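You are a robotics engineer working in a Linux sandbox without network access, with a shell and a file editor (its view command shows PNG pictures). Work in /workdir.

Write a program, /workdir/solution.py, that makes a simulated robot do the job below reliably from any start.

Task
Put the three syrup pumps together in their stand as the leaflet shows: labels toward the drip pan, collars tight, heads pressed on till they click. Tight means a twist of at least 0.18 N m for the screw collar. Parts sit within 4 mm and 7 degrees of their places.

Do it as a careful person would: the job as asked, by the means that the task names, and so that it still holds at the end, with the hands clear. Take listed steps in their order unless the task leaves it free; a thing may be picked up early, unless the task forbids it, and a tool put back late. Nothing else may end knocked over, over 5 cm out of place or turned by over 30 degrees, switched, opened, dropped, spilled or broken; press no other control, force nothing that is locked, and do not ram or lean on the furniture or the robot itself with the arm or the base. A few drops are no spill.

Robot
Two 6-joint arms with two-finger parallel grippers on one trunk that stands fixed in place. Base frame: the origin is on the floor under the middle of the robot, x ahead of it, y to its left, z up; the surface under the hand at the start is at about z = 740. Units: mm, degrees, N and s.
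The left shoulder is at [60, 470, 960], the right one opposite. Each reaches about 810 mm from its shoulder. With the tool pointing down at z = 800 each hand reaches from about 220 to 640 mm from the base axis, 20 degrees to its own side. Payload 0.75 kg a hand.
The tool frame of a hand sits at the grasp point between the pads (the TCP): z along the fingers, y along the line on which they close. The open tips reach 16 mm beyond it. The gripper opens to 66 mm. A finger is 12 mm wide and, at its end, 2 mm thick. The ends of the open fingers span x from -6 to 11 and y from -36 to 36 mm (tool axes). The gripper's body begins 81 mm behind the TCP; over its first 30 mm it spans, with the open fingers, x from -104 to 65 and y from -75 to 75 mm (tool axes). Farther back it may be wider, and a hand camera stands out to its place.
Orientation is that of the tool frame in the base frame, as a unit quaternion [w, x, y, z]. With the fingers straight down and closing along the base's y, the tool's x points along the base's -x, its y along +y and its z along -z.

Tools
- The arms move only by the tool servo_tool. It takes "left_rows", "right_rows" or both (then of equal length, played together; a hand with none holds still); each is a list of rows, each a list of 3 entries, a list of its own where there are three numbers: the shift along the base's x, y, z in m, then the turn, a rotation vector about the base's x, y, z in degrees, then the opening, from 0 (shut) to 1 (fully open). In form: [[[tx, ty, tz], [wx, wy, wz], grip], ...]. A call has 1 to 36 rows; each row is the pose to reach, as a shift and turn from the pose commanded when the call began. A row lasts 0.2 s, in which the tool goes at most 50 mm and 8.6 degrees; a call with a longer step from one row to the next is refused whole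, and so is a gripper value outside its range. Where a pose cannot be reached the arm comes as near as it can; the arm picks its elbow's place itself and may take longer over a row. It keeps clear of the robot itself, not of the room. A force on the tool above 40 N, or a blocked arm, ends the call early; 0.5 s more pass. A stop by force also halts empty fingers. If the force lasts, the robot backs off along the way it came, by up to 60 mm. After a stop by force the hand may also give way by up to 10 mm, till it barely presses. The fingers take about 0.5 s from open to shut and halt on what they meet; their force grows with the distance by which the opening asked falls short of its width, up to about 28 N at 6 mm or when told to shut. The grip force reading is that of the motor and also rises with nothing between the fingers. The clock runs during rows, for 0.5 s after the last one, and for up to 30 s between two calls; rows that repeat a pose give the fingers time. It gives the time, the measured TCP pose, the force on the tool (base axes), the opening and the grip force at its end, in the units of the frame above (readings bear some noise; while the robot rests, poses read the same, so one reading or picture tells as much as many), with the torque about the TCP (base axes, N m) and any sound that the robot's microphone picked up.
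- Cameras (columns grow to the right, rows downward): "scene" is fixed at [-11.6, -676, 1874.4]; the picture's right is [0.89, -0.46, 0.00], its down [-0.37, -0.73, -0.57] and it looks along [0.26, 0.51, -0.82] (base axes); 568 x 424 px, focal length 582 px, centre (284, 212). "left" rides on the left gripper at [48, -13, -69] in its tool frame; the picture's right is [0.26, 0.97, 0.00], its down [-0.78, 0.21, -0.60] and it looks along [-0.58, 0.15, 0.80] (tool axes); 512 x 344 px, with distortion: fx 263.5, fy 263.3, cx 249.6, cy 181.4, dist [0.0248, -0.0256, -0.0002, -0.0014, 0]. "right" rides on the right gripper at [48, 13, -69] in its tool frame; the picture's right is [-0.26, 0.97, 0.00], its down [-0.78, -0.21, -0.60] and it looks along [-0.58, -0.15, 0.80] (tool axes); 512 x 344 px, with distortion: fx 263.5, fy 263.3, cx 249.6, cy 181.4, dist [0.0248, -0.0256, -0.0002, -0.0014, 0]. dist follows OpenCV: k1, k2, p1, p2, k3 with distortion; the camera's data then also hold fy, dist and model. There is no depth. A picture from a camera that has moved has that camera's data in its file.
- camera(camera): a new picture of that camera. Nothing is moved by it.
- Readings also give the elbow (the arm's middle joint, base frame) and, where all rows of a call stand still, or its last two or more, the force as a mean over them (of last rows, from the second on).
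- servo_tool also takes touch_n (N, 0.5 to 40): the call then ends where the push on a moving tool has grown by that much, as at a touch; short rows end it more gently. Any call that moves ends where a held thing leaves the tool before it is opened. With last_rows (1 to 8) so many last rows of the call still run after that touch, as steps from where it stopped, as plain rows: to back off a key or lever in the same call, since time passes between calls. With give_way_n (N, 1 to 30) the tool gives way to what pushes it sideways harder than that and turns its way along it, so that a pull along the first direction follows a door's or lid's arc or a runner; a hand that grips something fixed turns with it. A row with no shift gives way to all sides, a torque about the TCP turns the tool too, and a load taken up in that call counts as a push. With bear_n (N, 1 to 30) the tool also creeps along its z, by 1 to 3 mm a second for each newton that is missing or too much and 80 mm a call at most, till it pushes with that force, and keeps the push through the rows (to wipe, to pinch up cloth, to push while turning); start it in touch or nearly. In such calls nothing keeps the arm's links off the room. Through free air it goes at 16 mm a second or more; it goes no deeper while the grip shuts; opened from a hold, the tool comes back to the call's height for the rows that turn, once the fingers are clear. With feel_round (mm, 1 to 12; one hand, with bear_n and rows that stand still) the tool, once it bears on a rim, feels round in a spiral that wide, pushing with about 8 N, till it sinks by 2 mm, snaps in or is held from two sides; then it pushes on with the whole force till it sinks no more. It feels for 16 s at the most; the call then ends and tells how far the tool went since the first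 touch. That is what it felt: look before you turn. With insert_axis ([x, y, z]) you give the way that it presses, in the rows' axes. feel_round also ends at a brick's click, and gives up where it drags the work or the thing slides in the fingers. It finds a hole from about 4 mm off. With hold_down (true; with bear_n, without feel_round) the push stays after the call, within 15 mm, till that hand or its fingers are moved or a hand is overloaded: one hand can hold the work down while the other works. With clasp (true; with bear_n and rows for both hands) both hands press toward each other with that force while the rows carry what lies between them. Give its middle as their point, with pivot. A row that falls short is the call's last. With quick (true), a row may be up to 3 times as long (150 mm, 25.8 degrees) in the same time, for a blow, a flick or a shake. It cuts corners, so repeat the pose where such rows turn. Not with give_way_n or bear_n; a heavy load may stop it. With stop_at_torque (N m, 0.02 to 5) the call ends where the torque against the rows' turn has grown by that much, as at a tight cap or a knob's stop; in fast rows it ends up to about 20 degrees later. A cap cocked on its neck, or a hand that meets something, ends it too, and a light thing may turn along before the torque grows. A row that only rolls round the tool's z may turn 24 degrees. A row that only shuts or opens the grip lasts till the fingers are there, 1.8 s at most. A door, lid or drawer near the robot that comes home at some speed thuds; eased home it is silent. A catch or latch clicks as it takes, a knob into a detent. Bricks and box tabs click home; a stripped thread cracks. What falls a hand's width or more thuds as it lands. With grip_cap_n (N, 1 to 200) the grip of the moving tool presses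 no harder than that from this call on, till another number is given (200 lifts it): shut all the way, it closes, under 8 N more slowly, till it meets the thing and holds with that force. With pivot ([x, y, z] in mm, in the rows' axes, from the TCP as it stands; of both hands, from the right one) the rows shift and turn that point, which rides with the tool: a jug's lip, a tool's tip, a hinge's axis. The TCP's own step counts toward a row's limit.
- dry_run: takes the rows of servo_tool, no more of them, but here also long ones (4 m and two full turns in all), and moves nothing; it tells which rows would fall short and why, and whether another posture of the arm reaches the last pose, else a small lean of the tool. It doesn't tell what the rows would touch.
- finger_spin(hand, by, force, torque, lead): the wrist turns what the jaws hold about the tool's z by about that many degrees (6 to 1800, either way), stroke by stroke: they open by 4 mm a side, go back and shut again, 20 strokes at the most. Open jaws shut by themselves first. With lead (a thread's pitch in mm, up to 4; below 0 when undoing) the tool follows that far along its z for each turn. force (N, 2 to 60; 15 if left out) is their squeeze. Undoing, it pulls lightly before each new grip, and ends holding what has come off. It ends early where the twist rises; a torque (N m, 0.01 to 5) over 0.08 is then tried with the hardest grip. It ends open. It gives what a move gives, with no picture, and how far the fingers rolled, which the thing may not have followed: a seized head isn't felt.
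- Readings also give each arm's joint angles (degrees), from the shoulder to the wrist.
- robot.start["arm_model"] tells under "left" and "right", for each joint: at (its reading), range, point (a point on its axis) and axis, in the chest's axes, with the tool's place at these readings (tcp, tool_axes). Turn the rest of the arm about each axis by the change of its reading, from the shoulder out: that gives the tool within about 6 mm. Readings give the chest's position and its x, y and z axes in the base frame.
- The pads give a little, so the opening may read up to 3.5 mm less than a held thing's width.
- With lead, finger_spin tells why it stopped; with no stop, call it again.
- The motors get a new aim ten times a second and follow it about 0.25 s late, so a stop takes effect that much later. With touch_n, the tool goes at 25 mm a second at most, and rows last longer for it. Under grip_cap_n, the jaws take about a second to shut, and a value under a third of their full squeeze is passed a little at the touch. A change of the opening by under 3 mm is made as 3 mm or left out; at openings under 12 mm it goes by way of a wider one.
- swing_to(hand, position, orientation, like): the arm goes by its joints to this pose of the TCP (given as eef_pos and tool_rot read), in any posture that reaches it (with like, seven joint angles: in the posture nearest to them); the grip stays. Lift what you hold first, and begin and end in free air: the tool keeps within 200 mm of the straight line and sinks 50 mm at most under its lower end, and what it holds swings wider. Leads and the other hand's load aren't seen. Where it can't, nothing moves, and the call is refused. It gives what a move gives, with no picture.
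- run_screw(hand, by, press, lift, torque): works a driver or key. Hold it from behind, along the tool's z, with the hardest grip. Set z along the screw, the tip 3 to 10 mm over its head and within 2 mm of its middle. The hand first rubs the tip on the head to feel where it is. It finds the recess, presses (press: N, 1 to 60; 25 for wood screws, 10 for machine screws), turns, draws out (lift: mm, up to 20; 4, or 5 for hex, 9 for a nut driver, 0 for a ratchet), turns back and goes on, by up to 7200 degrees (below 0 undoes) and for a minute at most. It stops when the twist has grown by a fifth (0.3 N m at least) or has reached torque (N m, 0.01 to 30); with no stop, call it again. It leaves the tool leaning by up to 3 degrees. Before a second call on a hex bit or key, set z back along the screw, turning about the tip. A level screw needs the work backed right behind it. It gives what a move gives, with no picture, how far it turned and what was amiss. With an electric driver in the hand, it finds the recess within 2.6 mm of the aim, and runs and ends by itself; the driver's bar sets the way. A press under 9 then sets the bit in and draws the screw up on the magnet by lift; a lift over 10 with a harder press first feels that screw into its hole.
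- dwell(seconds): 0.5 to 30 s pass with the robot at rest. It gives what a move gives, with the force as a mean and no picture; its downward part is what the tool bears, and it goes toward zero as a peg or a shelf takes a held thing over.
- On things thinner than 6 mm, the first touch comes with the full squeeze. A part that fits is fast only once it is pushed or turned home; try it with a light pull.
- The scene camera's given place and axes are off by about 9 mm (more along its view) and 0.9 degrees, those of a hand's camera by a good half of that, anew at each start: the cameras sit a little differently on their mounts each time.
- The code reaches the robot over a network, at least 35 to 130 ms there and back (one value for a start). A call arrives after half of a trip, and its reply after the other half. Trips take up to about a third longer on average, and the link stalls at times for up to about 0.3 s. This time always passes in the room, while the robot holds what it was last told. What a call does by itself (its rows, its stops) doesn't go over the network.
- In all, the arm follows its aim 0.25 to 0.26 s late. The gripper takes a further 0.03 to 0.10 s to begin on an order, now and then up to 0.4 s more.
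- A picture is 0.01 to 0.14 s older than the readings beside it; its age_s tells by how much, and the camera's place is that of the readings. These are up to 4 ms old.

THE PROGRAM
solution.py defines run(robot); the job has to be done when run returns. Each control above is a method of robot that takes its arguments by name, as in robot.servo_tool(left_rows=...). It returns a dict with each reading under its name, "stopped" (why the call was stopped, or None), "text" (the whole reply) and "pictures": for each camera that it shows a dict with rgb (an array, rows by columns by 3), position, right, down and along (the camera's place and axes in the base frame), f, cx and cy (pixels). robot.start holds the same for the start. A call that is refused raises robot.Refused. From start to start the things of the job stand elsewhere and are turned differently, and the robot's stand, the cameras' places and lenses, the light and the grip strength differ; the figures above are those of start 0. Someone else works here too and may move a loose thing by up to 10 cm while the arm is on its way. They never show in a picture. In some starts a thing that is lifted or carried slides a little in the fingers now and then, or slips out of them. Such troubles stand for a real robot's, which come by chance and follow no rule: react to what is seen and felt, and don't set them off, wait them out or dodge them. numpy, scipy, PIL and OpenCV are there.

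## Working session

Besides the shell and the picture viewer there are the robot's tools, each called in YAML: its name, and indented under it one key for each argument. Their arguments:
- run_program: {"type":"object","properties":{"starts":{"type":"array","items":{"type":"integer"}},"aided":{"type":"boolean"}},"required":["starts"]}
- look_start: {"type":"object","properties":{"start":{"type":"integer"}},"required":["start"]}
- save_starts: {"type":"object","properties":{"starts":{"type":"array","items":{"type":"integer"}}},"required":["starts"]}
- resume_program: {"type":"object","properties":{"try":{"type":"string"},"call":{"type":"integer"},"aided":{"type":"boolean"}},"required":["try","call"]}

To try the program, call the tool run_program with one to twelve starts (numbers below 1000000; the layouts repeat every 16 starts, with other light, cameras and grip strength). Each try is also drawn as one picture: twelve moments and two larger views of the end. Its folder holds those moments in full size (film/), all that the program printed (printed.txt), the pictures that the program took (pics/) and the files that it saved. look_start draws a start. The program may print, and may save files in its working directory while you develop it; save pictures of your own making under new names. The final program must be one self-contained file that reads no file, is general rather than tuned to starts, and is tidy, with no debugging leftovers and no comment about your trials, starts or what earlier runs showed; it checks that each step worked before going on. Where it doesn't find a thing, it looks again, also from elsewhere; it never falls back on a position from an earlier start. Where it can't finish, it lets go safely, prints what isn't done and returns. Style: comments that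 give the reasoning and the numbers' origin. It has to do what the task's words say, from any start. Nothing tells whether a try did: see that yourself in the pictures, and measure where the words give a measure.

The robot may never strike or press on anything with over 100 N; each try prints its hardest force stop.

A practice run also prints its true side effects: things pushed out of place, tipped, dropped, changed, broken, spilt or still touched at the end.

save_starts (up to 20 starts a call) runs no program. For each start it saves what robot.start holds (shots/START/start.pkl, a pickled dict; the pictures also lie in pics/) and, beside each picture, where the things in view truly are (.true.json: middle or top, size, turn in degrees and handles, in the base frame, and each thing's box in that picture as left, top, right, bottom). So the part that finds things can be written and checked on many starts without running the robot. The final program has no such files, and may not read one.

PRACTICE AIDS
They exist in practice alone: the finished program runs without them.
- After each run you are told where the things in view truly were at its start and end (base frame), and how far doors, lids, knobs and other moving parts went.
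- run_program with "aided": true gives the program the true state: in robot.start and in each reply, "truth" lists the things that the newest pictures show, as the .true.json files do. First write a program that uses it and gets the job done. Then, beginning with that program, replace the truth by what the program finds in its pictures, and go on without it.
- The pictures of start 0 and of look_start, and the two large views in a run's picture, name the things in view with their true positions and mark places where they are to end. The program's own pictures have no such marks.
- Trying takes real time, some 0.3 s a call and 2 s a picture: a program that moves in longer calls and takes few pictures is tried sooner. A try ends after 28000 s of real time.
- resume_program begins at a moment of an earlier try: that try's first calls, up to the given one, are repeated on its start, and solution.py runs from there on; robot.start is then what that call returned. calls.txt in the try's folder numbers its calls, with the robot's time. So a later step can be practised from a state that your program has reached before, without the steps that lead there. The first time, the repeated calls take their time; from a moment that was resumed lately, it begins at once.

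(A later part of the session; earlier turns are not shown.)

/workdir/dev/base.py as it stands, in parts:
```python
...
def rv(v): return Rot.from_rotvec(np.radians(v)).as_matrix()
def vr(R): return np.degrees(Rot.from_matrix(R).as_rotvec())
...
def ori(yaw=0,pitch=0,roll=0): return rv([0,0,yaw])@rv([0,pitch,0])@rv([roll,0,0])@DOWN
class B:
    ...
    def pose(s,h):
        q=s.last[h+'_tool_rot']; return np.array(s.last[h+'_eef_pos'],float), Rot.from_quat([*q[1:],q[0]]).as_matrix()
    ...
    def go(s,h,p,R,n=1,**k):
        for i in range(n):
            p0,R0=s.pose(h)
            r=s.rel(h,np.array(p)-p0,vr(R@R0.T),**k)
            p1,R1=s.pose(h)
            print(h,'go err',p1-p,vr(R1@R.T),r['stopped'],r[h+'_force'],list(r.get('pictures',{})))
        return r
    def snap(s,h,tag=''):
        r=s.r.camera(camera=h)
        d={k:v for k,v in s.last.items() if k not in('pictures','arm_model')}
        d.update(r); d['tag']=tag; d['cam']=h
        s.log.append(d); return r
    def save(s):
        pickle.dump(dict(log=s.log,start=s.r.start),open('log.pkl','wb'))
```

run_program:
  starts: [0]
  aided: true

```text
start 0: the program ran to its end; ended at 18 s after 22 calls; force stops 0; side effects: none; picture: runs/003_start0/film.png
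truly, at the start (base frame, mm): pump stand middle [418.0, 73.0, 767.0], turned 177.0 degrees; honey bottle middle [303.0, 328.0, 795.0], turned 117.0 degrees; pump middle [520.0, -146.0, 812.0], turned -90.0 degrees; mustard bottle middle [324.0, 237.0, 795.0], turned -4.0 degrees; pump middle [520.0, -196.0, 812.0], turned -90.0 degrees; molasses bottle middle [347.0, 461.0, 795.0], turned -112.0 degrees; pump middle [520.0, -246.0, 812.0], turned -90.0 degrees; drip pan middle [427.0, 339.0, 760.0], turned -90.0 degrees; drip grate middle [561.0, 383.0, 764.0], turned -132.0 degrees; screw collar middle [449.0, -142.0, 759.0], turned -172.0 degrees; pump head middle [361.0, -35.0, 761.0], turned -84.0 degrees; screw collar middle [509.0, -312.0, 759.0], turned -90.0 degrees; pump head middle [524.0, -58.0, 761.0], turned 49.0 degrees; screw collar middle [393.0, -231.0, 759.0], turned 144.0 degrees; pump head middle [298.0, -360.0, 752.0], turned 2.0 degrees; maple work board middle [429.0, 69.0, 745.0], turned -90.0 degrees
truly, at the end (base frame, mm): pump stand middle [418.0, 73.0, 767.0], turned 177.0 degrees; honey bottle middle [303.0, 328.0, 795.0], turned 117.0 degrees; mustard bottle middle [324.0, 237.0, 795.0], turned -4.0 degrees; pump middle [520.0, -196.0, 812.0], turned -90.0 degrees; molasses bottle middle [347.0, 461.0, 795.0], turned -112.0 degrees; pump middle [520.0, -246.0, 812.0], turned -90.0 degrees; drip pan middle [427.0, 339.0, 760.0], turned -90.0 degrees; drip grate middle [561.0, 383.0, 764.0], turned -132.0 degrees; screw collar middle [449.0, -142.0, 759.0], turned -172.0 degrees; pump head middle [361.0, -35.0, 761.0], turned -84.0 degrees; screw collar middle [509.0, -312.0, 759.0], turned -90.0 degrees; screw collar middle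 [393.0, -231.0, 759.0], turned 144.0 degrees; pump head middle [298.0, -360.0, 752.0], turned 2.0 degrees; maple work board middle [429.0, 69.0, 745.0], turned -90.0 degrees; pump drainer middle [520.0, -196.0, 792.0], turned -90.0 degrees; pump leaflet middle [724.0, 38.0, 873.0], turned -91.0 degrees
right go err [-2.   1.9  2.7] [ 0.    0.46 -0.23] None [3.6, 3.2, 1.8] []
right go err [ 0.2  0.7 -0.2] [ 0.34 -0.11  0.34] None [4.8, 3.5, 2.6] []
time_s: 2.5
left_eef_pos: [332.1, 121.7, 1046.5]
left_tool_rot: [-0.007, 0.003, 1.0, 0.009]
left_force: [-1.0, 0.8, -0.9]
left_moment: [-0.02, -0.06, 0.03]
left_gripper_width: 65.9
left_finger_force: 0.0
left_joint angles: [52.0, 17.4, 0.0, 69.1, 0.0, 94.7, 51.7]
left_elbow: [150.1, 354.0, 1227.8]
right_eef_pos: [330.2, -299.3, 1039.8]
right_tool_rot: [0.001, -0.003, 1.0, 0.003]
right_force: [4.8, 3.5, 2.6]
right_moment: [-0.01, 0.12, -0.06]
right_gripper_width: 65.9
right_finger_force: 0.0
right_joint angles: [32.2, -7.5, 0.0, 102.4, 0.2, 84.8, 31.8]
right_elbow: [77.0, -459.0, 1264.9]
right joints allow a turn about the tool's z of: [140.0, -200.0]
chest position: [0.1, 0.0, 960.1]
chest axes: [[1.0, 0.0, 0.0], [0.0, 1.0, 0.0], [0.0, 0.0, 1.0]]
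dict_keys(['stopped', 'text', 'time_s', 'left_eef_pos', 'left_tool_rot', 'left_force', 'left_moment', 'left_gripper_width', 'left_finger_force', 'left_joint angles', 'left_elbow', 'right_eef_pos', 'right_tool_rot', 'right_force', 'right_moment', 'right_gripper_width', 'right_finger_force', 'right_joint angles', 'right_elbow', "right joints allow a turn about the tool's z of", 'chest position', 'chest axes', 'truth', 'pictures']) 2.8969740867614746
left go err [-2.6 -1.3 -5.5] [ 0.42  0.87 -0.85] None [5.0, -6.1, 1.1] []
left go err [-0.5  0.8 -3.1] [ 0.3  -0.07 -0.29] None [2.4, -2.2, -1.6] []
taken dict_keys(['stopped', 'text', 'taken', 'truth', 'pictures']) 6.562215805053711
left go err [-3.7  3.2  6.6] [-0.99 -0.13  1.04] None [-5.5, 4.5, -1.6] []
left go err [6.7 0.1 7.3] [-0.36 -0.85  0.02] None [1.6, -1.1, 1.9] []
left go err [-1.9  2.3 -8.2] [ 0.28  0.45 -0.16] None [-6.9, 6.8, -0.7] []
left go err [ 1.5 -1.1  8.3] [-0.27 -0.38 -0.31] None [1.1, -1.4, 2.3] []
left go err [-2.3  1.8 -9.6] [0.63 0.09 0.29] None [-7.7, 9.4, -1.3] []
left go err [ 1.6 -2.6 -9.3] [ 0.78  0.82 -0.26] None [7.1, -9.9, -0.7] []
left go err [-15.3  44.7 -53.8] [-0.39 -0.49  0.13] None [-4.0, 6.1, 1.6] []
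left go err [13.3 43.3 40.2] [ 0.06 -0.27 -0.22] None [1.1, -1.0, 0.8] []
left go err [ 0.2 -7.6  6. ] [-0.34  0.11  0.69] None [5.3, -3.9, 1.5] []
```

```bash
cd /workdir; ls runs/003_start0 runs/003_start0/*/; cat runs/003_start0/calls.txt | head -30; cat > dev/show.py <<'E'
import sys,pickle,numpy as np,cv2
# show.py run idx... -> dev/v.png ; options: r (rotate 180), sN scale, cN columns
run=sys.argv[1]; L=pickle.load(open(f'{run}/log.pkl','rb'))['log']
rot=False; sc=1; cols=3; idx=[]
for a in sys.argv[2:]:
    if a=='r': rot=True
    elif a[0]=='s': sc=float(a[1:])
    elif a[0]=='c': cols=int(a[1:])
    elif '-' in a: x,y=a.split('-'); idx+=list(range(int(x),int(y)+1))
    else: idx.append(int(a))
idx=[i for i in idx if i<len(L)] or range(len(L))
ims=[]
for i in idx:
    im=L[i]['pictures'][L[i]['cam']]['rgb'][:,:,::-1]
    if rot: im=im[::-1,::-1]
    im=cv2.resize(np.ascontiguousarray(im),(int(512*sc),int(344*sc)),interpolation=cv2.INTER_CUBIC)
    cv2.putText(im,f"{i} {L[i].get('tag','')}",(5,18),0,0.55,(0,0,255),2); ims.append(im)
cols=min(cols,len(ims))
while len(ims)%cols: ims.append(np.zeros_like(ims[0]))
cv2.imwrite('dev/v.png',np.vstack([np.hstack(ims[i:i+cols]) for i in range(0,len(ims),cols)]))
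E
python3 dev/show.py runs/003_start0 r
```

```text
runs/003_start0:
calls.txt
film
film.png
log.pkl
pics
printed.txt
solution.py

runs/003_start0/film/:
00_0s.png
01_0s.png
02_6s.png
03_6s.png
04_6s.png
05_12s.png
06_12s.png
07_18s.png
08_18s.png
09_18s.png
10_18s.png
11_18s.png

runs/003_start0/pics/:
000_left.json
000_left.png
000_right.json
000_right.png
000_scene.json
000_scene.png
005_left.json
005_left.png
008_left.json
008_left.png
010_left.json
010_left.png
012_left.json
012_left.png
014_left.json
014_left.png
017_left.json
017_left.png
019_left.json
019_left.png
021_left.json
021_left.png
023_left.json
023_left.png
1 1.7 s servo_tool
2 2.5 s servo_tool
3 3.8 s servo_tool
4 4.6 s servo_tool
5 4.7 s camera
6 6.1 s servo_tool
7 6.2 s camera
8 7.5 s servo_tool
9 7.6 s camera
10 9.0 s servo_tool
11 9.1 s camera
12 10.2 s servo_tool
13 10.3 s camera
14 11.7 s servo_tool
15 11.8 s camera
16 13.0 s servo_tool
17 13.0 s camera
18 14.2 s servo_tool
19 14.3 s camera
20 15.1 s servo_tool
21 15.2 s camera
22 17.6 s servo_tool
```

View /workdir/dev/v.png

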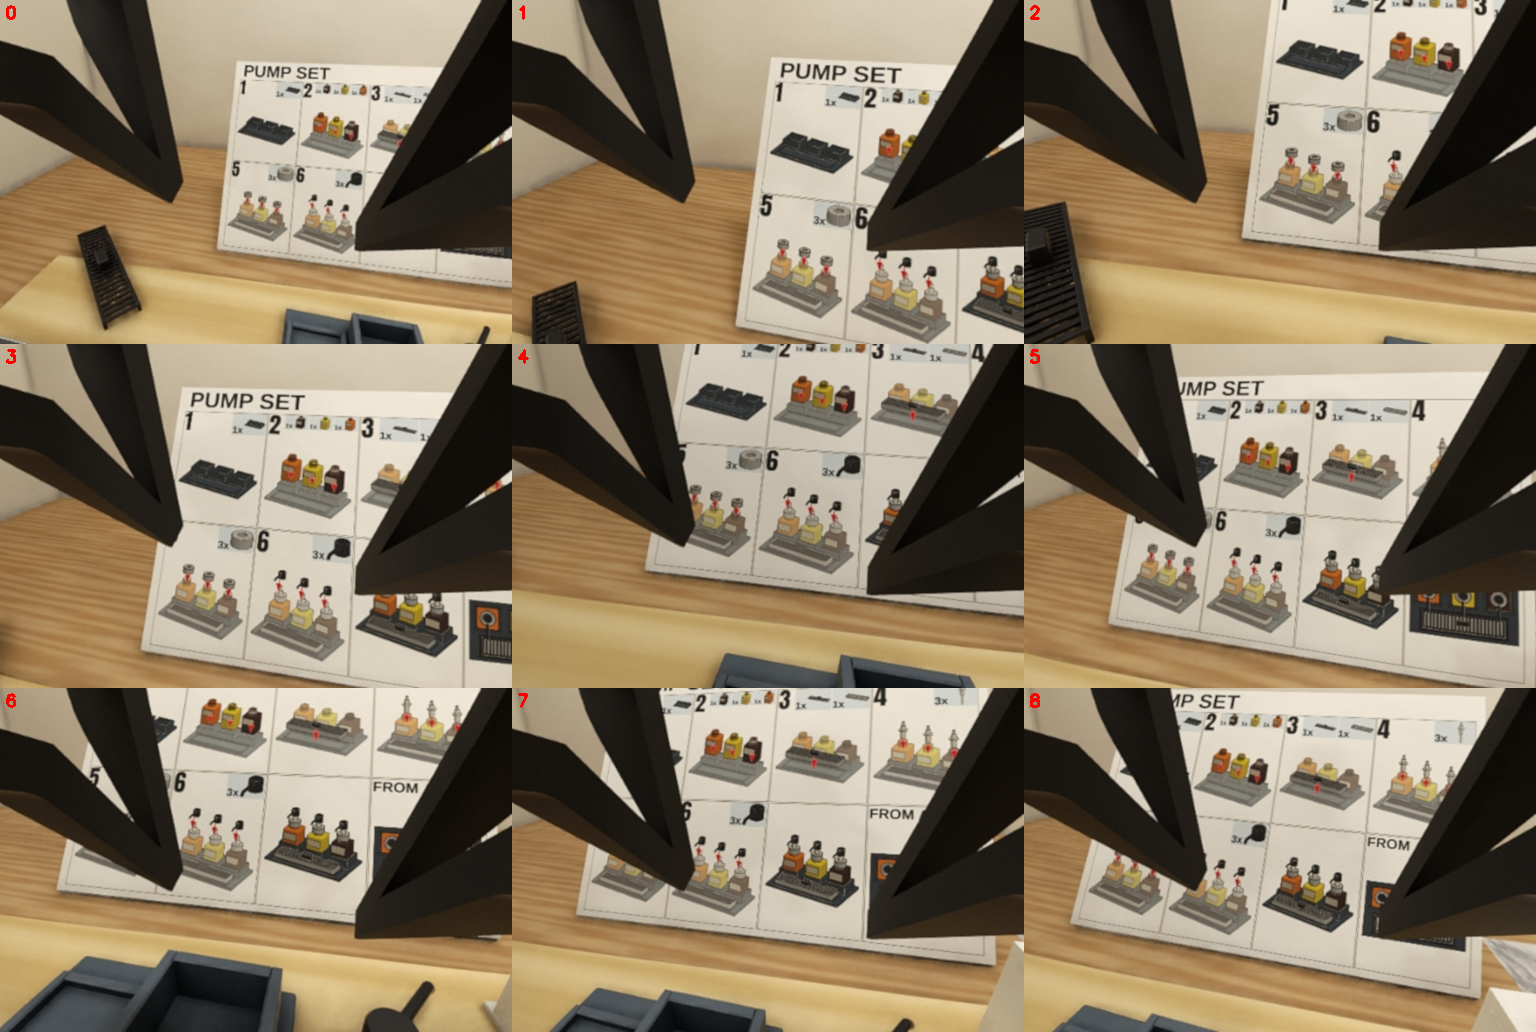

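View /workdir/runs/003_start0/film.png

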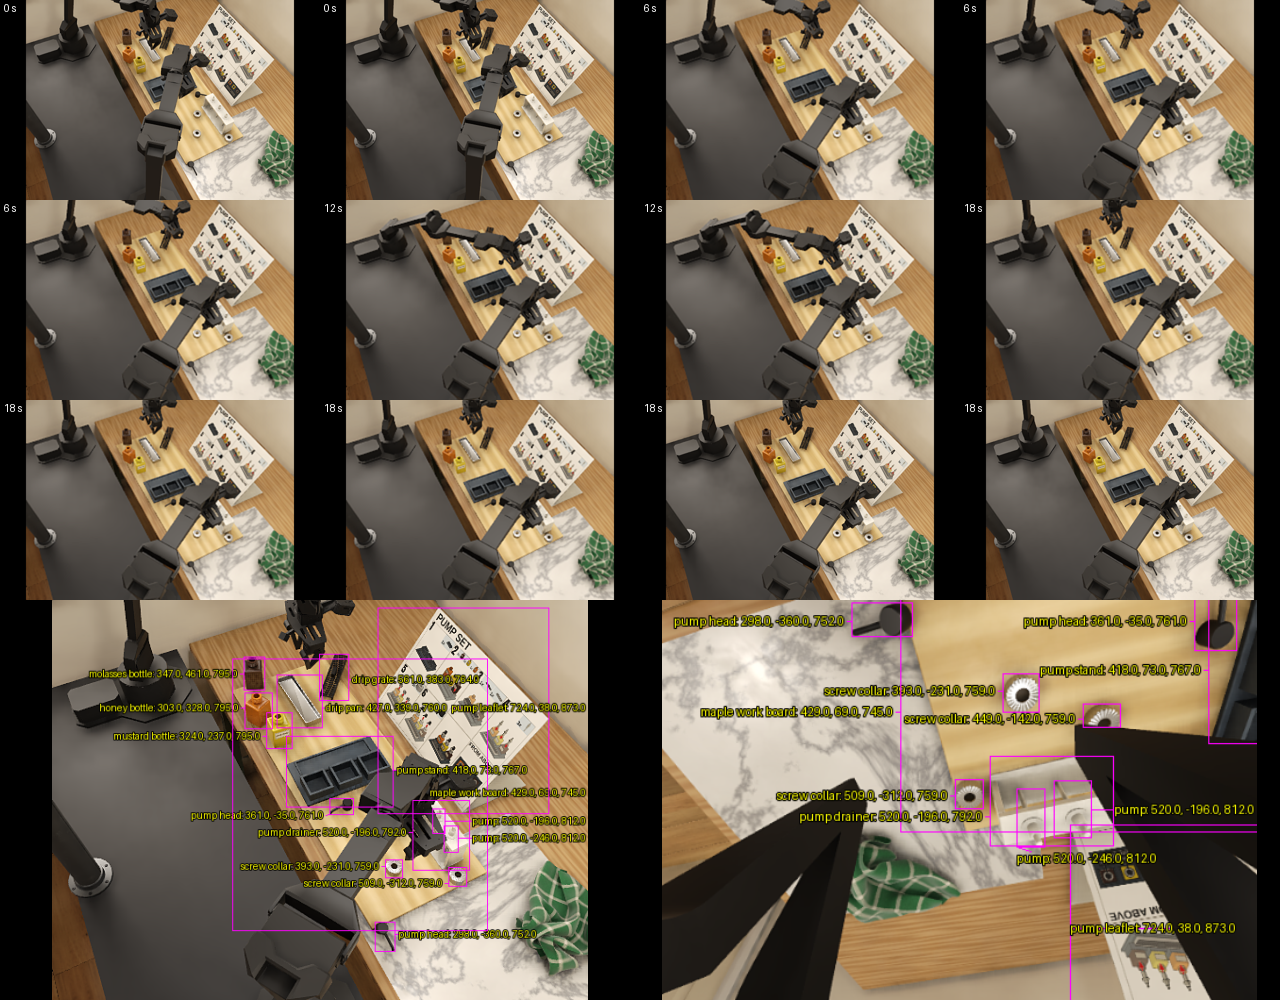

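```bash
cd /workdir; cat >> dev/base.py <<'E'

class Kin:
    def __init__(s,m,chest):
        k=[0,1,3,4,5,6]
        s.q0=np.array(m['at'])[k]; s.rng=np.array(m['range'])[k]
        s.P=np.array(m['point'])[k]+chest; s.A=np.array(m['axis'])[k]; s.A/=np.linalg.norm(s.A,axis=1)[:,None]
        s.t=np.array(m['tcp'])+chest; s.R=Rot.from_matrix(np.array(m['tool_axes']).T).as_matrix()
    def fk(s,q):
        R=np.eye(3); t=np.zeros(3); P=[];A=[]
        for i in range(6):
            P.append(R@s.P[i]+t); A.append(R@s.A[i])
            Ri=rv(s.A[i]*(q[i]-s.q0[i])); t=t+R@(s.P[i]-Ri@s.P[i]); R=R@Ri
        return R@s.t+t,R@s.R,np.array(P),np.array(A)
    def ik(s,p,R,q):
        q=np.array(q,float)
        for it in range(60):
            t,Rc,P,A=s.fk(q)
            e=np.r_[p-t,np.radians(vr(R@Rc.T))*200]
            if np.linalg.norm(e)<.2: return q
            J=np.vstack([np.cross(A,t-P).T,A.T*200])
            d=np.degrees(np.linalg.solve(J.T@J+100*np.eye(6),J.T@e))
            q=np.clip(q+d*min(1,20/np.abs(d).max()),s.rng[:,0]+3,s.rng[:,1]-3)
        return None
CAMP={'left':np.array([48,-13,-69.]),'right':np.array([48,13,-69.])}
def camR(h):
    sg=1 if h=='left' else -1
    return Rot.from_matrix(np.array([[.26*sg,.97,0],[-.78,.21*sg,-.6],[-.58,.15*sg,.8]]).T).as_matrix()
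def aim(h,T,dist,yaw,pitch,px=(0,-0.3)):
    R=ori(yaw,pitch); d=R@camR(h)@np.array([px[0],px[1],1]); d/=np.linalg.norm(d)
    return np.array(T)-d*dist-R@CAMP[h],R
def joints(b,h): return np.array(b.last[h+'_joint angles'])[[0,1,3,4,5,6]]
def goq(b,h,p,R,n=1):
    k=Kin(b.r.start['arm_model'][h],np.array(b.r.start['chest position']))
    q=joints(b,h); p0,R0=b.pose(h)
    y0=np.degrees(np.arctan2(-R0[0,1],R0[1,1]))
    sh=k.P[0]; az=np.degrees(np.arctan2(p[1]-sh[1],p[0]-sh[0])); y1=np.degrees(np.arctan2(-R[0,1],R[1,1]))
    sg=1 if h=='left' else -1
    seed=[-az*sg,10,80,0,90,((y1-az+180)%360-180)*sg]
    q1=k.ik(p,R,seed)
    if q1 is None: print('unreachable',p); return False
    m=int(np.ceil(max(np.abs(q1-q).max()/70,1)))
    for i in range(1,m):
        t,Rt,_,_=k.fk(q+(q1-q)*i/m); t[2]=max(t[2],min(p[2],p0[2])); b.go(h,t,Rt)
    b.go(h,p,R,n); return True
E
sed -i "s/^            print(h,'go err'/            if r['stopped'] or np.linalg.norm(p1-p)>15: print(h,'go err'/" dev/base.py
cat dev/base.py > solution.py; cat >> solution.py <<'E'
def run(robot):
    b=B(robot)
    b.go('right',[330,-400,1040],ori(0),1)
    def orbit(h,T,tag,views,zs=930):
        for dist,yaw,pitch in views:
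            p,R=aim(h,T,dist,yaw,pitch)
            p0,R0=b.pose(h)
            if p0[2]<zs: b.go(h,[p0[0],p0[1],zs],R0)
            if goq(b,h,np.array([p[0],p[1],max(p[2],zs)]),R):
                b.go(h,p,R,2); b.snap(h,tag)
        p0,R0=b.pose(h)
        if p0[2]<zs: b.go(h,[p0[0],p0[1],zs],R0)
    orbit('left',[418,73,767],'stand',[(260,-90,0),(260,-50,0),(260,0,0),(260,90,10),(260,-150,0),(200,-90,-10),(200,-90,15),(330,-90,10),(330,-50,-10)])
    orbit('left',[324,237,820],'must',[(150,-90,0),(150,90,0),(160,30,-20),(170,-90,-25)])
    orbit('left',[427,339,760],'pan',[(190,0,10),(190,-90,0),(190,180,0)])
    orbit('left',[561,383,760],'grate',[(170,-42,10),(170,48,0),(150,-42,-20)])
    goq(b,'left',np.array([330,400,1040.]),ori(0))
    orbit('right',[393,-231,760],'collar',[(125,0,10),(125,90,-15),(130,0,-30)])
    orbit('right',[361,-35,760],'head',[(135,90,0),(135,90,-25),(135,0,0)])
    orbit('right',[520,-196,840],'pumps',[(150,0,0),(150,0,-30),(170,90,0),(200,0,-45)])
    orbit('right',[298,-360,755],'head2',[(135,0,0),(135,90,0),(135,180,-10)])
    b.save()
E
```

```text
(no output)
```

run_program:
  starts: [0]
  aided: true

```text
start 0: the program ran to its end; ended at 208 s after 184 calls; force stops 0; side effects: none; picture: runs/004_start0/film.png
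truly, at the start (base frame, mm): pump stand middle [418.0, 73.0, 767.0], turned 177.0 degrees; honey bottle middle [303.0, 328.0, 795.0], turned 117.0 degrees; pump middle [520.0, -146.0, 812.0], turned -90.0 degrees; mustard bottle middle [324.0, 237.0, 795.0], turned -4.0 degrees; pump middle [520.0, -196.0, 812.0], turned -90.0 degrees; molasses bottle middle [347.0, 461.0, 795.0], turned -112.0 degrees; pump middle [520.0, -246.0, 812.0], turned -90.0 degrees; drip pan middle [427.0, 339.0, 760.0], turned -90.0 degrees; drip grate middle [561.0, 383.0, 764.0], turned -132.0 degrees; screw collar middle [449.0, -142.0, 759.0], turned -172.0 degrees; pump head middle [361.0, -35.0, 761.0], turned -84.0 degrees; screw collar middle [509.0, -312.0, 759.0], turned -90.0 degrees; pump head middle [524.0, -58.0, 761.0], turned 49.0 degrees; screw collar middle [393.0, -231.0, 759.0], turned 144.0 degrees; pump head middle [298.0, -360.0, 752.0], turned 2.0 degrees; maple work board middle [429.0, 69.0, 745.0], turned -90.0 degrees
truly, at the end (base frame, mm): pump stand middle [418.0, 73.0, 767.0], turned 177.0 degrees; honey bottle middle [303.0, 328.0, 795.0], turned 117.0 degrees; pump middle [520.0, -146.0, 812.0], turned -90.0 degrees; mustard bottle middle [324.0, 237.0, 795.0], turned -4.0 degrees; pump middle [520.0, -196.0, 812.0], turned -90.0 degrees; molasses bottle middle [347.0, 461.0, 795.0], turned -112.0 degrees; pump middle [520.0, -246.0, 812.0], turned -90.0 degrees; drip pan middle [427.0, 339.0, 760.0], turned -90.0 degrees; drip grate middle [561.0, 383.0, 764.0], turned -132.0 degrees; screw collar middle [449.0, -142.0, 759.0], turned -172.0 degrees; pump head middle [361.0, -35.0, 761.0], turned -84.0 degrees; screw collar middle [509.0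, -312.0, 759.0], turned -90.0 degrees; pump head middle [524.0, -58.0, 761.0], turned 49.0 degrees; pump head middle [298.0, -360.0, 752.0], turned 2.0 degrees; pump drainer middle [520.0, -196.0, 792.0], turned -90.0 degrees; napkin middle [636.0, -498.0, 759.0], its own corners [[619.0, -576.0, 741.0], [557.0, -478.0, 741.0], [727.0, -401.0, 741.0], [760.0, -579.0, 741.0]], 32% lying open
left go err [ -4.9   1.6 -14.4] [ 0.29  1.84 -0.49] None [-0.5, 1.4, -4.3] []
left go err [ -0.5   0.8 -16.3] [ 0.25  1.99 -0.05] None [-1.0, -0.4, -3.5] []
left go err [ -2.9   1.4 -14.9] [0.43 1.83 0.05] None [-0.2, -1.0, -3.7] []
left go err [10.7 -2.4 17.3] [ 1.49 -1.26 -0.8 ] None [4.1, -0.2, 1.9] []
right go err [ -1.8  -1.4 -19.6] [-1.78  1.29  0.17] None [-0.2, 1.0, -2.2] []
right go err [ -1.5  -2.1 -17.6] [-1.84  1.26  0.11] None [0.5, 0.6, -1.8] []
right go err [ -2.2  -1.7 -15.3] [-0.89  1.2  -0.24] None [0.1, 0.9, -3.7] []
right go err [ -1.7  -3.3 -14.8] [-1.66  0.98 -0.19] None [0.4, -0.1, -3.4] []
```

```bash
cd /workdir; python3 dev/show.py runs/004_start0 r 0-8; cp dev/v.png dev/v1.png; python3 dev/show.py runs/004_start0 r 9-18 c4;  cp dev/v.png dev/v2.png; python3 dev/show.py runs/004_start0 r 19-31 c4
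```

```text
(no output)
```

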